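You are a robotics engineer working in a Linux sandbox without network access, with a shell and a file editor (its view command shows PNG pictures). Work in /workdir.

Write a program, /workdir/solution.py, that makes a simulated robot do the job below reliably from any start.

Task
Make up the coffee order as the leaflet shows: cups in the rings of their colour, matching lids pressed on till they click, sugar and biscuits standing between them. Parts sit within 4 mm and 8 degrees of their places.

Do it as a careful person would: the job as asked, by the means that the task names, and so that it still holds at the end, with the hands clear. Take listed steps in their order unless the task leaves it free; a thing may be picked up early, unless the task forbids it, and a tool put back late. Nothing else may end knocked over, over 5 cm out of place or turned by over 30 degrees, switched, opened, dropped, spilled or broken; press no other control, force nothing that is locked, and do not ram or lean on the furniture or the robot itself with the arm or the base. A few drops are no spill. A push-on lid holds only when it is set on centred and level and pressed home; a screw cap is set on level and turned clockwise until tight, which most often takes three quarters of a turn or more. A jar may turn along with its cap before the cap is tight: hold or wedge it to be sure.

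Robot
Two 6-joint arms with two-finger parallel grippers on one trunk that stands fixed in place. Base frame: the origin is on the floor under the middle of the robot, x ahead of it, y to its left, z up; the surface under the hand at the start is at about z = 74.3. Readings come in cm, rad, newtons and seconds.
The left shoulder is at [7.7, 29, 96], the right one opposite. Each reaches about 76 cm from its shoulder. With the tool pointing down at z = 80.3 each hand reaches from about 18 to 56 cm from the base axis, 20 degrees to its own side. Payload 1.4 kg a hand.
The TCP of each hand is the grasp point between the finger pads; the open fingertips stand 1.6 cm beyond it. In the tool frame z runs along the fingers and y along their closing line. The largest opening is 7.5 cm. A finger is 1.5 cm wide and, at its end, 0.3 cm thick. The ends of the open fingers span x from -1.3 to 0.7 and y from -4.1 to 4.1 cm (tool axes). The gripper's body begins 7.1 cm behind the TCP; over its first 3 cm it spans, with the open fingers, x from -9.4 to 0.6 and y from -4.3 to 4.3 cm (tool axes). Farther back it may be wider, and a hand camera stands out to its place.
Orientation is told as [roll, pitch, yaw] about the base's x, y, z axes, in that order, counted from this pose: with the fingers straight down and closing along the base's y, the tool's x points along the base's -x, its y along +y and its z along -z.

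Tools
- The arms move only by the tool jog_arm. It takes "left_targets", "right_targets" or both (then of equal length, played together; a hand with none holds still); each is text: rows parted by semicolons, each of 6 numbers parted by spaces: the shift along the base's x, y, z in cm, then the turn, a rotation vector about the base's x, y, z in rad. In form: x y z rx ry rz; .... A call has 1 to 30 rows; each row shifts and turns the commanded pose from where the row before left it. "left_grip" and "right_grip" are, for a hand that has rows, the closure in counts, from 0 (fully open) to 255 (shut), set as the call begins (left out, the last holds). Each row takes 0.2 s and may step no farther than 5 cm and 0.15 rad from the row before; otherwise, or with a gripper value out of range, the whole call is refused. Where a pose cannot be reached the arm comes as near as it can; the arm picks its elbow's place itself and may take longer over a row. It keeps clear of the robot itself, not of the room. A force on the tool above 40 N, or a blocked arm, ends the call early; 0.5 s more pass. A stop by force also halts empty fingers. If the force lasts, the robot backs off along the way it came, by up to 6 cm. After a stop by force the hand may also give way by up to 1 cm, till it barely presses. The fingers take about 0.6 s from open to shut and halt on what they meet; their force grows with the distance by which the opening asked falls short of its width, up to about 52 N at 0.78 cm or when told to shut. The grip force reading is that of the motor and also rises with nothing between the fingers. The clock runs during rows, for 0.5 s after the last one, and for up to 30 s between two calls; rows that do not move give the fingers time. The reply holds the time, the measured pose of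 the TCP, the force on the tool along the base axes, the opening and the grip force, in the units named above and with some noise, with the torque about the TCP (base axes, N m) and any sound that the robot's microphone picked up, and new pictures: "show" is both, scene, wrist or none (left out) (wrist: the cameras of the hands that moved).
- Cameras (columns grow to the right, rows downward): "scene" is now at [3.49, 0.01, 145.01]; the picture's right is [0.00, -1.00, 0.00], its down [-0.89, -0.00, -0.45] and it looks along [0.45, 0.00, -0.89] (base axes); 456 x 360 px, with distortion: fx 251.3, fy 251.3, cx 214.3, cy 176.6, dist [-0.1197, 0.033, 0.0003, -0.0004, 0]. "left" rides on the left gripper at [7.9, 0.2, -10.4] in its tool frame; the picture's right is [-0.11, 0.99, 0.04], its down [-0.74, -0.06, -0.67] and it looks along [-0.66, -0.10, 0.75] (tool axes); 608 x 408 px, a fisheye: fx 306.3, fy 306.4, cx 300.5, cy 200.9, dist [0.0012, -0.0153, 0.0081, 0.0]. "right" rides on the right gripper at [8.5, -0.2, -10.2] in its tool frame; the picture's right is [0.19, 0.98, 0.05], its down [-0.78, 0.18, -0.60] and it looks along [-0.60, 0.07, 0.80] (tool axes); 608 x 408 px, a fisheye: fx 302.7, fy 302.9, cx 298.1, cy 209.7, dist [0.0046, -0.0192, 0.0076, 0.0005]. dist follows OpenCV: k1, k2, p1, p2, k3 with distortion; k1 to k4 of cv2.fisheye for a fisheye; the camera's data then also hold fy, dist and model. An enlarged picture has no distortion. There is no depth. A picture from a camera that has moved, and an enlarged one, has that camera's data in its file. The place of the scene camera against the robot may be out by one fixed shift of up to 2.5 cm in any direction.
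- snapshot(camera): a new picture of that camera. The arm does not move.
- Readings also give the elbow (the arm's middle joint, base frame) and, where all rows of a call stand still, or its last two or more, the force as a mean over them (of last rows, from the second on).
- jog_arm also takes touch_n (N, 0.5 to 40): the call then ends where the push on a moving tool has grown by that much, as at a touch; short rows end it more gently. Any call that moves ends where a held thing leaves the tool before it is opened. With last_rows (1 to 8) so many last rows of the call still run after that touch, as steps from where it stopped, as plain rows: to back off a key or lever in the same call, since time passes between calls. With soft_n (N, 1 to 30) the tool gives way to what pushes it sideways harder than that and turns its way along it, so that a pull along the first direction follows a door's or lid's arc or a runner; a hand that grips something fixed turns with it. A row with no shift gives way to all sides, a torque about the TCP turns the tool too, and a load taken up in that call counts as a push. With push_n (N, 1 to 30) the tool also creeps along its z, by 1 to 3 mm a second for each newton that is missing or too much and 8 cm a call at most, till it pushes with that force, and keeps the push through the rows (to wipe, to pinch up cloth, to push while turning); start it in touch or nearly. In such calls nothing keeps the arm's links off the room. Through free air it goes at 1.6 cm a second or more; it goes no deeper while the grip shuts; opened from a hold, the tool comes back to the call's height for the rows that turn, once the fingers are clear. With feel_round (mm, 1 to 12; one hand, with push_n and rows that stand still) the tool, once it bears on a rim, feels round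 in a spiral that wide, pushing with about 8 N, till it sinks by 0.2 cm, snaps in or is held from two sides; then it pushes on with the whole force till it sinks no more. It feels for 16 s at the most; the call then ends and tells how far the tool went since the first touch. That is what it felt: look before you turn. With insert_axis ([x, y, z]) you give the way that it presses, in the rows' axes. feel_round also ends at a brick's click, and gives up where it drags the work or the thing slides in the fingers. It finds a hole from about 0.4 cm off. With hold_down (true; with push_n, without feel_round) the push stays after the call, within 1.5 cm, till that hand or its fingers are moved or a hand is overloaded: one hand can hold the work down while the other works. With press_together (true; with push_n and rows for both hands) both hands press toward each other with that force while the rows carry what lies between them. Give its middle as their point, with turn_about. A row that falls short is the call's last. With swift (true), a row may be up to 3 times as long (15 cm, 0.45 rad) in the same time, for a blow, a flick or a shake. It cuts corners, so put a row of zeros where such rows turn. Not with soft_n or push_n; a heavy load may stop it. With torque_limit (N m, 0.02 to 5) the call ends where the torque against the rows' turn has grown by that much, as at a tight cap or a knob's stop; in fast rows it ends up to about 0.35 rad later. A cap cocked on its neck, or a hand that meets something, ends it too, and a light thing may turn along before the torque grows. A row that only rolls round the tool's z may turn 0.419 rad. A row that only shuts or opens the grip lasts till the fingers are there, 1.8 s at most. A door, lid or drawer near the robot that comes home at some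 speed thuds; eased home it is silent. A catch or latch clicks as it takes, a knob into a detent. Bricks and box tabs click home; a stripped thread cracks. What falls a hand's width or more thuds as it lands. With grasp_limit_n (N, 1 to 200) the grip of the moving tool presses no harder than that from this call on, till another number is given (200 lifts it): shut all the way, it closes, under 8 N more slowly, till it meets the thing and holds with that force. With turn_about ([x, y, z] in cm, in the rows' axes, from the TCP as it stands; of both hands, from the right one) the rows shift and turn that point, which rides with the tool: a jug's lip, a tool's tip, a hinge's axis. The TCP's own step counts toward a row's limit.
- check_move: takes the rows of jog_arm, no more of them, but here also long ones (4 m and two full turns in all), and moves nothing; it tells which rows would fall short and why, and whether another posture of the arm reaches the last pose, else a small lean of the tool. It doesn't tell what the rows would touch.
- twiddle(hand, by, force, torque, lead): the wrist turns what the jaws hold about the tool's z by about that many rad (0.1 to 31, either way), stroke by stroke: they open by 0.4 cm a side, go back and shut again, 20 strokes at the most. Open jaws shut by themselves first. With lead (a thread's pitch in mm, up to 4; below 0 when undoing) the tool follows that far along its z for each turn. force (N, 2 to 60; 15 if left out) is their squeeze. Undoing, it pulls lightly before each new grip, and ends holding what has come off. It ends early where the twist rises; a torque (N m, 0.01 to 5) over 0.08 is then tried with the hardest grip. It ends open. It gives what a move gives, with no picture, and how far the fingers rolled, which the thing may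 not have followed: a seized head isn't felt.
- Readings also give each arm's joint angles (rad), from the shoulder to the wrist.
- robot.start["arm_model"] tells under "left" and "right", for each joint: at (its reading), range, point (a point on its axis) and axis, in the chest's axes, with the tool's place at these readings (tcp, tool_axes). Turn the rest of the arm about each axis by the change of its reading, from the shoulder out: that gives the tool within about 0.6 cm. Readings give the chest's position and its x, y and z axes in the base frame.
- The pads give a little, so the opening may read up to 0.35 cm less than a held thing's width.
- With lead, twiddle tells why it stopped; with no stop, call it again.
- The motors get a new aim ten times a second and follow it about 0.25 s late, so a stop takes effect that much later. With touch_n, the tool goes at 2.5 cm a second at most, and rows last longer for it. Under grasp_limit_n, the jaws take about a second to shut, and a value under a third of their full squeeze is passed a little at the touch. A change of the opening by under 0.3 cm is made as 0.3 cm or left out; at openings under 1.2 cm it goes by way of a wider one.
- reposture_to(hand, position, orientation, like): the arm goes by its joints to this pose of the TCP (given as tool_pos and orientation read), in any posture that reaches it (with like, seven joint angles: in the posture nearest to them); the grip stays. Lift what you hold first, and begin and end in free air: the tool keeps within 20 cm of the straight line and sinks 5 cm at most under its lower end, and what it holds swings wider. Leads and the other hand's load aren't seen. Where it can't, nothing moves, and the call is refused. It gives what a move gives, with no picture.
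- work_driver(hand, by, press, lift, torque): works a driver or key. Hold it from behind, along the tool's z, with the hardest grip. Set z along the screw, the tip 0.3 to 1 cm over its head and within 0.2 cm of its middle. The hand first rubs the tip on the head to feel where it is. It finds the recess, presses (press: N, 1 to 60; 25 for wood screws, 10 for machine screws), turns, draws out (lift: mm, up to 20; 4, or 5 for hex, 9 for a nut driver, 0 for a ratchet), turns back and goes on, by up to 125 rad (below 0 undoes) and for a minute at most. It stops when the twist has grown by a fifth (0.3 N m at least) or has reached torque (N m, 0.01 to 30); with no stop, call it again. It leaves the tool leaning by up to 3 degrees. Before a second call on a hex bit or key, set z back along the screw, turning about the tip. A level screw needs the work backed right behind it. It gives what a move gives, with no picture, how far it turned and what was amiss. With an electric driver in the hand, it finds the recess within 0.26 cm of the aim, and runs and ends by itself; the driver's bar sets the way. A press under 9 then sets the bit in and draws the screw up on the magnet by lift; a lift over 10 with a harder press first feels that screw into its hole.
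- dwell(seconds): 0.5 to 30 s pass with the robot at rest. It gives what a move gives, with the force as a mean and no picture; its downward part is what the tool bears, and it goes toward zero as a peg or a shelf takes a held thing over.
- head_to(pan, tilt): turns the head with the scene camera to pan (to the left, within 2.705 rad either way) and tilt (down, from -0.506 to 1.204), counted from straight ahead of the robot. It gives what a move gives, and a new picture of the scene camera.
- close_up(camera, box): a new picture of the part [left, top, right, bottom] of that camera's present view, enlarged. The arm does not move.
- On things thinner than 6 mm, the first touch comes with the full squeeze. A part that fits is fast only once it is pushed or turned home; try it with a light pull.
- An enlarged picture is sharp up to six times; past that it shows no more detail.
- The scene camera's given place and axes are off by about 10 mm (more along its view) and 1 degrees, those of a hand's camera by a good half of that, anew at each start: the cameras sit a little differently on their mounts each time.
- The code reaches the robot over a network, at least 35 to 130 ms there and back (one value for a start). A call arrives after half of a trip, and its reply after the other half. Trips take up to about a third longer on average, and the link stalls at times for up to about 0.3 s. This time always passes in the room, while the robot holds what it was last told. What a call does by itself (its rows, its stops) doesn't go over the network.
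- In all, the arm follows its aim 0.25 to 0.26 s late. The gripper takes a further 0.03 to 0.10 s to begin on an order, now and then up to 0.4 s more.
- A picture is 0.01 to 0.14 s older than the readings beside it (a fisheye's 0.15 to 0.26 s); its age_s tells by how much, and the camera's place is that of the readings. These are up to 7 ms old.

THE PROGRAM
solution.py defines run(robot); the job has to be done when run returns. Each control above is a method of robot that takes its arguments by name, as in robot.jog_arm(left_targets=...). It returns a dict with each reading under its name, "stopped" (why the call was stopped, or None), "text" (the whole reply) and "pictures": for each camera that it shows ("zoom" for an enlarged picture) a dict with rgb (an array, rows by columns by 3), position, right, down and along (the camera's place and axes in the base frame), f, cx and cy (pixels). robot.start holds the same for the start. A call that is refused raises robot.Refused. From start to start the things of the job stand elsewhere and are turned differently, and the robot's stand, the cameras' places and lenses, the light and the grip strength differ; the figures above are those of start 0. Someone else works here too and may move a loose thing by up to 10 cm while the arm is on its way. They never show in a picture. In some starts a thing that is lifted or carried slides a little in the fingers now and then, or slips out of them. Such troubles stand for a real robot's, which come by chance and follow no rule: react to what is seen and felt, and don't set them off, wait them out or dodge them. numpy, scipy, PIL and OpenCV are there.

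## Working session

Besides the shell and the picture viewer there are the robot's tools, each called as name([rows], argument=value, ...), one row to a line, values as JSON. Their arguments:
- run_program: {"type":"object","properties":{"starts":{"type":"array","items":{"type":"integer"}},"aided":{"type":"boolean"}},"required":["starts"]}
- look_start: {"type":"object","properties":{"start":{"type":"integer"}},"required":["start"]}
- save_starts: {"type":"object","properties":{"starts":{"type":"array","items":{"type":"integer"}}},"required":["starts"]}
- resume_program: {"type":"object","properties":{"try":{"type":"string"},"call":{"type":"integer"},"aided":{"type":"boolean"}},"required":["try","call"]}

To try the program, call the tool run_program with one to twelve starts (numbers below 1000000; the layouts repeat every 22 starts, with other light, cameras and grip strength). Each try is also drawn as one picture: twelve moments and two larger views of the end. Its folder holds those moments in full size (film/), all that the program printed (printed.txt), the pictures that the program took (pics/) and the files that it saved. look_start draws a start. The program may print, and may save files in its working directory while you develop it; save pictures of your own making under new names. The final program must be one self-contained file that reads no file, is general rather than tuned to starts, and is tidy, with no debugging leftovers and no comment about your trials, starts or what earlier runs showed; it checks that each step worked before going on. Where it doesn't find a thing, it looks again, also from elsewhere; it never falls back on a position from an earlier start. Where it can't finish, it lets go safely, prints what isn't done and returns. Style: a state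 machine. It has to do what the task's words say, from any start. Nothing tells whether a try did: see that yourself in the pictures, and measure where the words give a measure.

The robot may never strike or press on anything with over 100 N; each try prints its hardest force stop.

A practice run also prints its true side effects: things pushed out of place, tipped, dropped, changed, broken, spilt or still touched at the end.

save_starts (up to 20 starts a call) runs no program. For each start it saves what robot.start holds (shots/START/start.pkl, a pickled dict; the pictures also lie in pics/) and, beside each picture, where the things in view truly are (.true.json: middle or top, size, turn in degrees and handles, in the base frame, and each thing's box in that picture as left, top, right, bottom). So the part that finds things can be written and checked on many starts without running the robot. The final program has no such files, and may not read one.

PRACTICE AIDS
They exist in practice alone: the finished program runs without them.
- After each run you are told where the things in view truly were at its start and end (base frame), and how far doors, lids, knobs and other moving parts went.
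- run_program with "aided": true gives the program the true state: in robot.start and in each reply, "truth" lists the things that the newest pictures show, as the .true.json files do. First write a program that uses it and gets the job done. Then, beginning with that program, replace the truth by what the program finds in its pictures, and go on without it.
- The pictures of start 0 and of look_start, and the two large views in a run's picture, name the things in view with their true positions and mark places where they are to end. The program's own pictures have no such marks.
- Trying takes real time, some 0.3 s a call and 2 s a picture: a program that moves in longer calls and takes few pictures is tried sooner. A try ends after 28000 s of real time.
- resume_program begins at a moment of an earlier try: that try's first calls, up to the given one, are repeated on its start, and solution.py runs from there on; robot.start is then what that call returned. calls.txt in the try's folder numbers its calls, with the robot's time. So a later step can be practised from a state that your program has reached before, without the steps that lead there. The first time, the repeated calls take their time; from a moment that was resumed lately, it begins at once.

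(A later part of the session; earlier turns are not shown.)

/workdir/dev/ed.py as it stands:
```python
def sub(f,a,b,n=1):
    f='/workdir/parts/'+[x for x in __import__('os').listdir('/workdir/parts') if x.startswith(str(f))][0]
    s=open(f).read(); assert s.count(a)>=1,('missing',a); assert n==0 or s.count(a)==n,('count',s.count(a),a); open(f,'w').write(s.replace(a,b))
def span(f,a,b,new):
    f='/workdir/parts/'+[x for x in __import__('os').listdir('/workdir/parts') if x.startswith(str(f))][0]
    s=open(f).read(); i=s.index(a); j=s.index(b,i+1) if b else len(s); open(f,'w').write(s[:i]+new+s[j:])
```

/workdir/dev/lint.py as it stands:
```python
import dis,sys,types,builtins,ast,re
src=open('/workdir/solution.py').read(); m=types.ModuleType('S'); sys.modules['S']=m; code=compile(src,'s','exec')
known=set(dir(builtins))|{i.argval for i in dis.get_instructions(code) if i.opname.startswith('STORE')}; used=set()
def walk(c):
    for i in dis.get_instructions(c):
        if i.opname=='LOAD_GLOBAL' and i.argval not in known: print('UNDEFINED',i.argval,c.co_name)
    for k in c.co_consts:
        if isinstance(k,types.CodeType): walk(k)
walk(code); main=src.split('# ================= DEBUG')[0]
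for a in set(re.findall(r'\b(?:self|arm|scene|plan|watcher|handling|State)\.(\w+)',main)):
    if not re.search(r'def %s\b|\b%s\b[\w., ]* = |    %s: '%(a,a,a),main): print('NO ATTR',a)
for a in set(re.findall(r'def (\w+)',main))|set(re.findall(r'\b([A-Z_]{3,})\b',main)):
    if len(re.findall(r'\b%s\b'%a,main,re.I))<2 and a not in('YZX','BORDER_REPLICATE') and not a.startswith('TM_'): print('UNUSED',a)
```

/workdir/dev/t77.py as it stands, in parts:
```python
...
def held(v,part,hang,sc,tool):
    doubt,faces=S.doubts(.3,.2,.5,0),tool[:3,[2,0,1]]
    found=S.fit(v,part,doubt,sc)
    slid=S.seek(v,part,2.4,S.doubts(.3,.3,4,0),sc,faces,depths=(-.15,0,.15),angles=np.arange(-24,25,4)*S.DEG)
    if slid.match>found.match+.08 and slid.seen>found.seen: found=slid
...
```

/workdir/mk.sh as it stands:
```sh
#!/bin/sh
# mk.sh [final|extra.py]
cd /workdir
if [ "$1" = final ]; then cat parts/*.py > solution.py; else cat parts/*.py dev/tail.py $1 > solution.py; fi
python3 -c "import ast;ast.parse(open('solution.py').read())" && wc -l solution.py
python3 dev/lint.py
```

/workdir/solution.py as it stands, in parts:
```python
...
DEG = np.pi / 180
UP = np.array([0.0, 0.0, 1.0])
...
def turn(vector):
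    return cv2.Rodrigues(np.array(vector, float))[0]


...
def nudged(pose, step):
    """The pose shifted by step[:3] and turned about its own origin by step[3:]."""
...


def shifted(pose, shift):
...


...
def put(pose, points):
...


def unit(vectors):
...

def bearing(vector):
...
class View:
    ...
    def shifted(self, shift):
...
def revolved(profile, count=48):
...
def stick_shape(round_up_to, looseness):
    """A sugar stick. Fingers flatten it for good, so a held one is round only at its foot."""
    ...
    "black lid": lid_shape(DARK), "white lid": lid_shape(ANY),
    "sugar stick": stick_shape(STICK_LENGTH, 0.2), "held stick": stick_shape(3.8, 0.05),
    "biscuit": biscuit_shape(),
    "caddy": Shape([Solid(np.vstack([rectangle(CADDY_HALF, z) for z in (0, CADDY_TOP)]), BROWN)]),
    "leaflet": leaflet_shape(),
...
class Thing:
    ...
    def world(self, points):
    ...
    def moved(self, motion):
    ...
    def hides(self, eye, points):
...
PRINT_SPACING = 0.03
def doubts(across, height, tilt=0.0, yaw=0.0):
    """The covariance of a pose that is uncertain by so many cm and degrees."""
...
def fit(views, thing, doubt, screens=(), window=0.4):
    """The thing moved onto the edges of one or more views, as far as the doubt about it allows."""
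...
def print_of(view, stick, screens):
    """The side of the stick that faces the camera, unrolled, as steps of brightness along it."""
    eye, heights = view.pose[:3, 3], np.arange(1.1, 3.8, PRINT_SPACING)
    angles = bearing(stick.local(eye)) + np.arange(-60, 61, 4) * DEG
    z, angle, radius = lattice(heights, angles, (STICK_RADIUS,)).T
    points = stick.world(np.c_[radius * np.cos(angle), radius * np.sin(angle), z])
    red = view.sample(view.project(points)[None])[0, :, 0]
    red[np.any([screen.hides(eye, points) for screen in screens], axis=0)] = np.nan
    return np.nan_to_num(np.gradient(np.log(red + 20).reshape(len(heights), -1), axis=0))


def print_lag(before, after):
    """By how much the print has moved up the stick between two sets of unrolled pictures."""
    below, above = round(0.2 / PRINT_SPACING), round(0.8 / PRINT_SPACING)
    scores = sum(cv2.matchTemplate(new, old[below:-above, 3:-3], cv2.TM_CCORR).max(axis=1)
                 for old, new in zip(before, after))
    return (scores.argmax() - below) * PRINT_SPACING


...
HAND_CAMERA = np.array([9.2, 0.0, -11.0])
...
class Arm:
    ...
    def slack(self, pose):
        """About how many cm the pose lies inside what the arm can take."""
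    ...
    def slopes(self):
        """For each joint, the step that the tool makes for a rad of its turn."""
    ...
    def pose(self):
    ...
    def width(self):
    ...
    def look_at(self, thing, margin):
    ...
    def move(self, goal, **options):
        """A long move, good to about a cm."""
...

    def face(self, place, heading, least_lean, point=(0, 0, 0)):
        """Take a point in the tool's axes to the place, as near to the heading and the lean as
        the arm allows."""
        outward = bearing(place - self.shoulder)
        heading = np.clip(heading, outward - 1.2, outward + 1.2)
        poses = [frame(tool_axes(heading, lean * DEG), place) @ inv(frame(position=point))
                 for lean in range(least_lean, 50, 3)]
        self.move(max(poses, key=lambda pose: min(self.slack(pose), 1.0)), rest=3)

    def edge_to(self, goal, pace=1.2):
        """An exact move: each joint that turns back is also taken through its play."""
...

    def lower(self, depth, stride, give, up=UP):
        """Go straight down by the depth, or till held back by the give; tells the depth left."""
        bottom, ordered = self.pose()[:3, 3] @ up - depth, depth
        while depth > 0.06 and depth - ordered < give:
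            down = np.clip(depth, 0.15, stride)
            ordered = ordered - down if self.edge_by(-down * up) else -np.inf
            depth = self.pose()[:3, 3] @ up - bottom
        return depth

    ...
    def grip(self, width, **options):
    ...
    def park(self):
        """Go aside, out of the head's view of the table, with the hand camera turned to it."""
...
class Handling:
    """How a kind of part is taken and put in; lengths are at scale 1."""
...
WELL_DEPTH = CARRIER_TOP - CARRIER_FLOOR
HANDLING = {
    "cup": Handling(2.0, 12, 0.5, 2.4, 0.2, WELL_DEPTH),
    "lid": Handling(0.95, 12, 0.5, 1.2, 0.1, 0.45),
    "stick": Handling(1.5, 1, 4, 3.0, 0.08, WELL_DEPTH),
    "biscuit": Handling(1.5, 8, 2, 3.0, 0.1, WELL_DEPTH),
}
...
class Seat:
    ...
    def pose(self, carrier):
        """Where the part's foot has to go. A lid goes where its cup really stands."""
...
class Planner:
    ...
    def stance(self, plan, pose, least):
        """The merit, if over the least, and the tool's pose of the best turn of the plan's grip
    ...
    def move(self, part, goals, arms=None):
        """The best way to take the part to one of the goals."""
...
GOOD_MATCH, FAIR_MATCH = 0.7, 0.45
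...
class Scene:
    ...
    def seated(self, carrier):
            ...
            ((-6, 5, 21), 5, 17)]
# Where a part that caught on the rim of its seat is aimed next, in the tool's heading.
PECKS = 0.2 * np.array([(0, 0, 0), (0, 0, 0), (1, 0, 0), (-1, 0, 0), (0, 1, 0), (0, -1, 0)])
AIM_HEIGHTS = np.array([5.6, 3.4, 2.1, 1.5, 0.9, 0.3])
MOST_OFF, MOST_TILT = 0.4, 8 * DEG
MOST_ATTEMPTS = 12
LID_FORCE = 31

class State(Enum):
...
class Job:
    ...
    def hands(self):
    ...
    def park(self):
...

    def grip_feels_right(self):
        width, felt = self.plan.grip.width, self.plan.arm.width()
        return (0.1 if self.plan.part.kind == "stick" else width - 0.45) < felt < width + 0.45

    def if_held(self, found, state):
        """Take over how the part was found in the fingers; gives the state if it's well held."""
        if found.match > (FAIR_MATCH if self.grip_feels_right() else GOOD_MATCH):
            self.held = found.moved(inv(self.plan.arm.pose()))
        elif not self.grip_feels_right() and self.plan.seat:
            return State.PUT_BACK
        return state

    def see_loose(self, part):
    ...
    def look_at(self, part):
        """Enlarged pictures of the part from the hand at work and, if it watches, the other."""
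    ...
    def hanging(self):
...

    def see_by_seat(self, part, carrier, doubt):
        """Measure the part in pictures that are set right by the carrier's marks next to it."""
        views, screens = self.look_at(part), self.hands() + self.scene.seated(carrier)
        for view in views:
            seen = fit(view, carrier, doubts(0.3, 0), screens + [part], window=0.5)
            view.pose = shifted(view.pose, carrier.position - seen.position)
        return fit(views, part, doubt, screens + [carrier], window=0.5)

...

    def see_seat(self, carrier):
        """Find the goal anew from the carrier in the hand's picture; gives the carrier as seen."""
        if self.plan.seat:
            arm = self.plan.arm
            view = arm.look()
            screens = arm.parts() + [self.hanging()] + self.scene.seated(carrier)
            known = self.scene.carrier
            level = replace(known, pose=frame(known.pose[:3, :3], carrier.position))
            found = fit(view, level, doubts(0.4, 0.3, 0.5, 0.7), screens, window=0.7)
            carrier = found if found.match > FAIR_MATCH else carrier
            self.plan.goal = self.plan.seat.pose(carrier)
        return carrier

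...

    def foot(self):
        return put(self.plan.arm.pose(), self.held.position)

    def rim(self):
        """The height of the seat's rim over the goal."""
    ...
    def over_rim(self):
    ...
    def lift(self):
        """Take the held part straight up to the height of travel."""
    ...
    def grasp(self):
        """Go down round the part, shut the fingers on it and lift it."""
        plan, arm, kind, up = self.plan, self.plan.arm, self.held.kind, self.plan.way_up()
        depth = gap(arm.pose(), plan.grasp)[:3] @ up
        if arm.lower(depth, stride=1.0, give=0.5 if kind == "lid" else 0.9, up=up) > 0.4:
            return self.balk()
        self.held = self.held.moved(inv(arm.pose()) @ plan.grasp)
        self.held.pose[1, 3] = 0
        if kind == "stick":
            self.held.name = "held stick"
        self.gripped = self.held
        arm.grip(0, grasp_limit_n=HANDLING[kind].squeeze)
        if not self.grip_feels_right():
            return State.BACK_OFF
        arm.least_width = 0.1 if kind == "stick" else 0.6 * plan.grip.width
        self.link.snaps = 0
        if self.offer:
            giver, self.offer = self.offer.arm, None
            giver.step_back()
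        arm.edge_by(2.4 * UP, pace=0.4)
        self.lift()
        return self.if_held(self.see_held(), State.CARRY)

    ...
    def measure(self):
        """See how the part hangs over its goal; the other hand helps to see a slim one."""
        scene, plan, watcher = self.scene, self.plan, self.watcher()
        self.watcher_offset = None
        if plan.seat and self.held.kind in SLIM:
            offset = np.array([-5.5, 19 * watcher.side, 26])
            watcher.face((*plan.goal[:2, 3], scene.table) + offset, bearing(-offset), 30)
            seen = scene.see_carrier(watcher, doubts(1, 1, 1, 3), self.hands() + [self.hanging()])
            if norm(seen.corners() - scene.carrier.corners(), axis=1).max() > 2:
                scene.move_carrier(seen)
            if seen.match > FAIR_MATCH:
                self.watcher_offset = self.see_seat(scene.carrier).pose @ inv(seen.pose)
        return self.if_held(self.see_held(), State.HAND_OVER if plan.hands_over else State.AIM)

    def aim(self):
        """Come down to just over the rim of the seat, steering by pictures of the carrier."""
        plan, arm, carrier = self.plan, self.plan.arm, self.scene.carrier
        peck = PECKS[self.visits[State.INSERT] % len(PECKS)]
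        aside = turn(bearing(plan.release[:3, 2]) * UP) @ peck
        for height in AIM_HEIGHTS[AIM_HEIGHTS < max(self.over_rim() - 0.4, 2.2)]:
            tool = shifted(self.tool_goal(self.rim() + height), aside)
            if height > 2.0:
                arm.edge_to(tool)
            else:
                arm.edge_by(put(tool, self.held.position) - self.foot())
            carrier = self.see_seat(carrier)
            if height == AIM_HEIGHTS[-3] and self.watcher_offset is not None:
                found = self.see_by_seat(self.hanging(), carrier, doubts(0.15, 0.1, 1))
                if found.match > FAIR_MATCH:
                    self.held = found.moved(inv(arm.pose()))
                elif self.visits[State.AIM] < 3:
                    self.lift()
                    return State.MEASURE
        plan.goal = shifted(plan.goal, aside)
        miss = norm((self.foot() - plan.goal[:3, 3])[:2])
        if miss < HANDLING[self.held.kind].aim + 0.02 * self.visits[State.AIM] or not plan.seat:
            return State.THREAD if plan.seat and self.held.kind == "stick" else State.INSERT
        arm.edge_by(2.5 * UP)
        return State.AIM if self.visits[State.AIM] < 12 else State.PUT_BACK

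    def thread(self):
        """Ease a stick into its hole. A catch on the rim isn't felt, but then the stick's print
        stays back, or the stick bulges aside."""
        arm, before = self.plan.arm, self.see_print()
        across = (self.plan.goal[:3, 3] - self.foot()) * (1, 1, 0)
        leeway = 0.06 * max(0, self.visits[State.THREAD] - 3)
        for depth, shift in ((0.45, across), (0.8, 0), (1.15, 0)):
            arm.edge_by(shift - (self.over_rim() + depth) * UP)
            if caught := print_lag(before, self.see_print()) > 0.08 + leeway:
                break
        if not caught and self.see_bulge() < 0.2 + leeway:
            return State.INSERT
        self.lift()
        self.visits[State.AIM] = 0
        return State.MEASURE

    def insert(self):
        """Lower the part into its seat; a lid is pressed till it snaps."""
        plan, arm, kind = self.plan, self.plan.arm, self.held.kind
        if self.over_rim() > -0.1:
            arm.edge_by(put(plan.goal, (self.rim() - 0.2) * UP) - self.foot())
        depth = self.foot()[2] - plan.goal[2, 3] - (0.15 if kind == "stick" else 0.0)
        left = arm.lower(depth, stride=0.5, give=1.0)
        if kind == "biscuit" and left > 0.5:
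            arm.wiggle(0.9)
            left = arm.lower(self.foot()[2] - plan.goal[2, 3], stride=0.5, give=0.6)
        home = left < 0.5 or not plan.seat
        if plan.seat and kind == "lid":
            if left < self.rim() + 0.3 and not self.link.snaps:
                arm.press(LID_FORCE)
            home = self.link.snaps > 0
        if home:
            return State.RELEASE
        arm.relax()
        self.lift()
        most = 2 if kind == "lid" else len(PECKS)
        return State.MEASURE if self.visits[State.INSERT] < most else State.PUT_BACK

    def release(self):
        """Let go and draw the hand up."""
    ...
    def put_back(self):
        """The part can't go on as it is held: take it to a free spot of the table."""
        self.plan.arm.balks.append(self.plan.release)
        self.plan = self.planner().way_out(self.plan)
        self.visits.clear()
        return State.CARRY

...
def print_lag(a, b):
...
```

View /workdir/v/a.png

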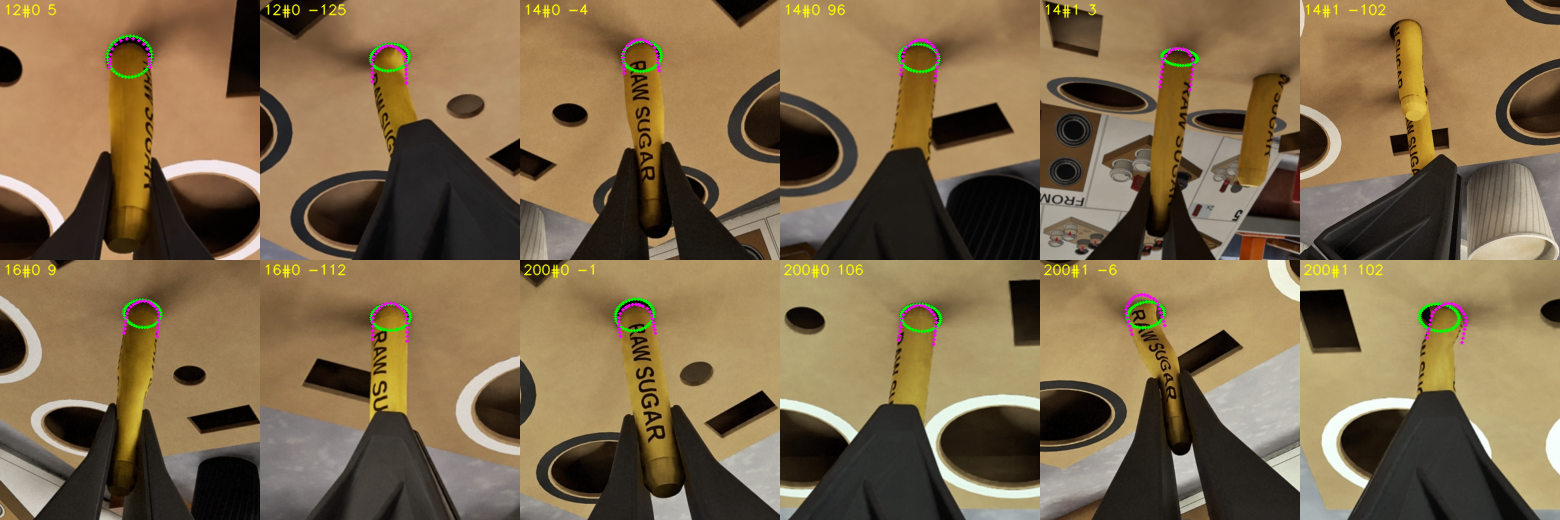

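```bash
cd /workdir/dev; cat ed.py; grep -n "\.face(" ../parts/*.py | cut -c1-140; python3 - <<'E'
from ed import *
sub(2,'''"held stick": stick_shape(3.8, 0.05),
''','''"held stick": stick_shape(3.8, 0.05),
    "foot of a stick": stick_shape(2.0, 0.03),
''')
sub(2,'np.arange(1.1, 3.8, PRINT_SPACING)','np.arange(0.8, 3.3, PRINT_SPACING)')
sub(2,'round(0.2 / PRINT_SPACING), round(0.8 / PRINT_SPACING)','round(0.18 / PRINT_SPACING), round(0.45 / PRINT_SPACING)')
sub(3,'''    def face(self, place, heading, least_lean, point=(0, 0, 0)):
        """Take a point in the tool's axes to the place, as near to the heading and the lean as
        the arm allows."""
''','''    def stance(self, place, heading, least_lean, point=(0, 0, 0)):
        """The pose with a point in the tool's axes at the place, as near to the heading and the
        lean as the arm allows."""
''')
sub(3,'''        self.move(max(poses, key=lambda pose: min(self.slack(pose), 1.0)), rest=3)
''','''        return max(poses, key=lambda pose: min(self.slack(pose), 1.0))

    def face(self, place, heading, least_lean, point=(0, 0, 0)):
        self.move(self.stance(place, heading, least_lean, point), rest=3)
''')
sub(3,'''    def lower(self, depth''','''    def steer(self, point, shift):
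        """Shift a point that the tool carries down and a little aside. Only the base and the
        wrist take it aside, for the shoulder and the elbow jerk when they have to turn back."""
        steps = np.vstack([self.slopes()[[0, 3]], np.r_[UP, 0, 0, 0]])
        at_point = steps[:, :3] + np.cross(steps[:, 3:], point - self.pose()[:3, 3])
        return self.edge_to(nudged(self.pose(), shift @ inv(at_point) @ steps))

    def lower(self, depth''')
sub(6,'''# Where a part that caught''','''# Where a hand watches a seat from while the other fills it: its offset, on its own side.
WATCH_POSTS = np.array([(-5.5, 19, 26), (-13, 15, 26), (3, 19.5, 26)])
# Where a part that caught''')
span(6,'    def see_by_seat(','    def see_seat(','''    def watch_post(self):
        """The post from which the other hand sees most of the seat's mouth, across the view of
        the hand at work."""
        plan, watcher = self.plan, self.watcher()
        mouth = put(plan.goal, revolved([(1, self.rim()), (1, self.rim() + 1.5)], 12))
        ahead = unit((plan.goal[:3, 3] - put(plan.release, HAND_CAMERA)) * (1, 1, 0))

        def merit(post):
            eye = put(post, HAND_CAMERA)
            hidden = sum(part.hides(eye, mouth).mean()
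                         for part in self.scene.seated(self.scene.carrier))
            across = norm(np.cross(ahead, unit((plan.goal[:3, 3] - eye) * (1, 1, 0))))
            return min(across, 0.8) - 2 * hidden

        place = (*plan.goal[:2, 3], self.scene.table)
        return max((watcher.stance(place + offset, bearing(-offset), 30)
                    for offset in WATCH_POSTS * (1, watcher.side, 1)), key=merit)

    def look_by_seat(self, part, carrier):
        """Pictures of the part that are set right by the carrier's marks next to it, with the
        things that hide it in them."""
        views, screens = self.look_at(part), self.hands() + self.scene.seated(carrier)
        for view in views:
            seen = fit(view, carrier, doubts(0.3, 0), screens + [part], window=0.5)
            view.pose = shifted(view.pose, carrier.position - seen.position)
        return views, screens + [carrier]

    def see_by_seat(self, part, carrier, doubt):
        views, screens = self.look_by_seat(part, carrier)
        return fit(views, part, doubt, screens, window=0.5)

    def see_at_hole(self, carrier):
        """The held stick as seen, the level way from its foot to its hole, and its print."""
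        views, screens = self.look_by_seat(self.hanging(), carrier)
        stick = fit(views, self.hanging(), doubts(0.15, 0, 2), screens, window=0.5)
        foot = fit(views, replace(stick, name="foot of a stick"), doubts(0.15, 0.05, 5), screens)
        way = self.plan.goal[:3, 3] - foot.world(max(0.2, -self.over_rim()) * UP)
        return stick, way * (1, 1, 0), [print_of(view, stick, screens) for view in views]

''')
span(6,'    def thread(','    def insert(','''    def thread(self):
        """Steer a stick into its hole in small steps. A catch on the rim isn't felt and would
        kink the stick, so it is drawn back as soon as it strays or its print stays behind."""
        carrier, leeway = self.see_seat(self.scene.carrier), 0.01 * self.visits[State.THREAD]
        aside, free_print = 0.25 * self.peck(State.THREAD), None
        for _ in range(20):
            stick, way, seen_print = self.see_at_hole(carrier)
            height, lag = self.over_rim(), print_lag(free_print or seen_print, seen_print)
            room = HANDLING["stick"].aim + leeway + 0.4 * abs(height)
            if stick.match < FAIR_MATCH or norm(way + aside) > room or abs(lag) > MOST_LAG + leeway:
                break
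            if height < -1:
                return State.INSERT
            if height > 0.25:
                free_print = seen_print
            self.plan.arm.steer(self.foot(), 0.8 * (way + aside) - 0.22 * UP)
        self.lift()
        return State.MEASURE if self.visits[State.THREAD] < 25 else State.PUT_BACK

''')
sub(6,'''            offset = np.array([-5.5, 19 * watcher.side, 26])
            watcher.face((*plan.goal[:2, 3], scene.table) + offset, bearing(-offset), 30)
''','''            watcher.move(self.watch_post(), rest=3)
''')
sub(6,'''        peck = PECKS[self.visits[State.INSERT] % len(PECKS)]
        aside = turn(bearing(plan.release[:3, 2]) * UP) @ peck
        for height in AIM_HEIGHTS[AIM_HEIGHTS < max(self.over_rim() - 0.4, 2.2)]:
''','''        aside, threads = self.peck(State.INSERT), plan.seat and self.held.kind == "stick"
        heights = AIM_HEIGHTS[:-2] if threads else AIM_HEIGHTS
        for height in heights[heights < max(self.over_rim() - 0.4, 2.2)]:
''')
sub(6,'''        plan.goal = shifted(plan.goal, aside)
''','''        if threads:
            return State.THREAD
        plan.goal = shifted(plan.goal, aside)
''')
sub(6,'''            return State.THREAD if plan.seat and self.held.kind == "stick" else State.INSERT
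''','''            return State.INSERT
''')
sub(6,'''    def foot(self):''','''    def peck(self, state):
        """How far beside its seat the part is aimed, after so many visits of the state."""
        return turn(bearing(self.plan.release[:3, 2]) * UP) @ PECKS[self.visits[state] % len(PECKS)]

    def foot(self):''')
sub(6,'''MOST_OFF, MOST_TILT = 0.4, 8 * DEG
''','''MOST_OFF, MOST_TILT = 0.4, 8 * DEG
MOST_LAG = 0.065
''')
sub(6,'''        self.plan.arm.balks.append(self.plan.release)
''','''        self.watcher().park()
        self.plan.arm.balks.append(self.plan.release)
''')
sub(6,'''        arm.grip(0, grasp_limit_n=HANDLING[kind].squeeze)
        if not self.grip_feels_right():
            return State.BACK_OFF
        arm.least_width = 0.1 if kind == "stick" else 0.6 * plan.grip.width
''','''        self.shut(plan.grip.width / 2 if kind == "stick" else 0)
        if not self.grip_feels_right():
            return State.BACK_OFF
''')
sub(6,'''    def grip_feels_right(self):''','''    def shut(self, width):
        """Shut the fingers on the part, but no further than to the width."""
        arm, kind = self.plan.arm, self.held.kind
        arm.grip(width, grasp_limit_n=HANDLING[kind].squeeze)
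        arm.least_width = 0.1 if kind == "stick" else 0.6 * self.plan.grip.width

    def grip_feels_right(self):''')
sub(6,'''        """Take over how the part was found in the fingers; gives the state if it's well held."""
        if found.match > (FAIR_MATCH if self.grip_feels_right() else GOOD_MATCH):
            self.held = found.moved(inv(self.plan.arm.pose()))
''','''        """Take over how the part was found in the fingers; gives the state if it's well held.
        For a stick that isn't seen the fingers feel, by shutting all the way."""
        if found.match > (FAIR_MATCH if self.grip_feels_right() else GOOD_MATCH):
            self.held = found.moved(inv(self.plan.arm.pose()))
        elif self.held.kind == "stick":
            self.shut(0)
''')
sub(4,'Handling(1.5, 1, 4, 3.0, 0.08, WELL_DEPTH)','Handling(1.5, 1, 4, 3.0, 0.05, WELL_DEPTH)')
E
cd ..; ./mk.sh final; awk 'length>100' solution.py; grep -n "FAIR_MATCH\b.*=" parts/*.py | head -2
```

```text
def sub(f,a,b,n=1):
    f='/workdir/parts/'+[x for x in __import__('os').listdir('/workdir/parts') if x.startswith(str(f))][0]
    s=open(f).read(); assert s.count(a)>=1,('missing',a); assert n==0 or s.count(a)==n,('count',s.count(a),a); open(f,'w').write(s.replace(a,b))
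def span(f,a,b,new):
    f='/workdir/parts/'+[x for x in __import__('os').listdir('/workdir/parts') if x.startswith(str(f))][0]
    s=open(f).read(); i=s.index(a); j=s.index(b,i+1) if b else len(s); open(f,'w').write(s[:i]+new+s[j:])
../parts/6_job.py:109:            arm.face(place, bearing(middle - place) + arm.side * swerve * DEG, lean)
../parts/6_job.py:127:            arm.face(place, bearing(place - arm.shoulder) + swerve, 10, point=(-3, 0, 17))
../parts/6_job.py:306:                arm.face((x, y * arm.side, self.scene.table + 24), heading * arm.side, 0)
../parts/6_job.py:409:            watcher.face((*plan.goal[:2, 3], scene.table) + offset, bearing(-offset), 30)
2169 solution.py
NO ATTR mean
UNUSED MORPH_CLOSE
UNUSED MORPH_OPEN
UNUSED INTER_LINEAR
UNUSED ZYZ
parts/5_scene.py:6:GOOD_MATCH, FAIR_MATCH = 0.7, 0.45
```

```bash
cd /workdir && ls && ls dev && wc -l parts/* && cat mk.sh
```

```text
dev
mk.sh
mont.py
parts
parts_run17
parts_run19
parts_run20b
parts_run22
parts_run25
parts_run9
pics
runs
shots
solution.py
start0
v
__pycache__
cam.py
cs.py
dbg.py
dr.py
e1.py
e10.py
e11.py
e2.py
e3.py
e4.py
e5.py
e6.py
e7.py
e8.py
e9.py
ed.py
exp.py
fit.py
hc.py
ins.py
kin.py
lg.py
lint.py
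s2.py
sm.py
st.py
sv.py
t1.py
t10.py
t100.py
t101.py
t102.py
t103.py
t11.py
t12.py
t13.py
t14.py
t15.py
t16.py
t17.py
t2.py
t20.py
t21.py
t22.py
t23.py
t24.py
t25.py
t26.py
t27.py
t28.py
t29.py
t3.py
t30.py
t31.py
t32.py
t33.py
t34.py
t35.py
t36.py
t37.py
t38.py
t39.py
t4.py
t40.py
t41.py
t42.py
t43.py
t44.py
t45.py
t5.py
t50.py
t51.py
t52.py
t53.py
t54.py
t55.py
t56.py
t57.py
t58.py
t59.py
t6.py
t60.py
t61.py
t62.py
t63.py
t64.py
t65.py
t66.py
t67.py
t68.py
t69.py
t7.py
t70.py
t71.py
t72.py
t73.py
t74.py
t75.py
t76.py
t77.py
t78.py
t79.py
t8.py
t80.py
t81.py
t82.py
t83.py
t84.py
t85.py
t86.py
t9.py
t90.py
t91.py
t92.py
t93.py
t94.py
t95.py
t96.py
t97.py
t98.py
t99.py
tail.py
x1.py
x2.py
x3.py
x4.py
x5.py
x6.py
   158 parts/1_base.py
   604 parts/2_shapes.py
   364 parts/3_arm.py
   269 parts/4_plan.py
   151 parts/5_scene.py
   623 parts/6_job.py
  2169 total
#!/bin/sh
# mk.sh [final|extra.py]
cd /workdir
if [ "$1" = final ]; then cat parts/*.py > solution.py; else cat parts/*.py dev/tail.py $1 > solution.py; fi
python3 -c "import ast;ast.parse(open('solution.py').read())" && wc -l solution.py
python3 dev/lint.py
```

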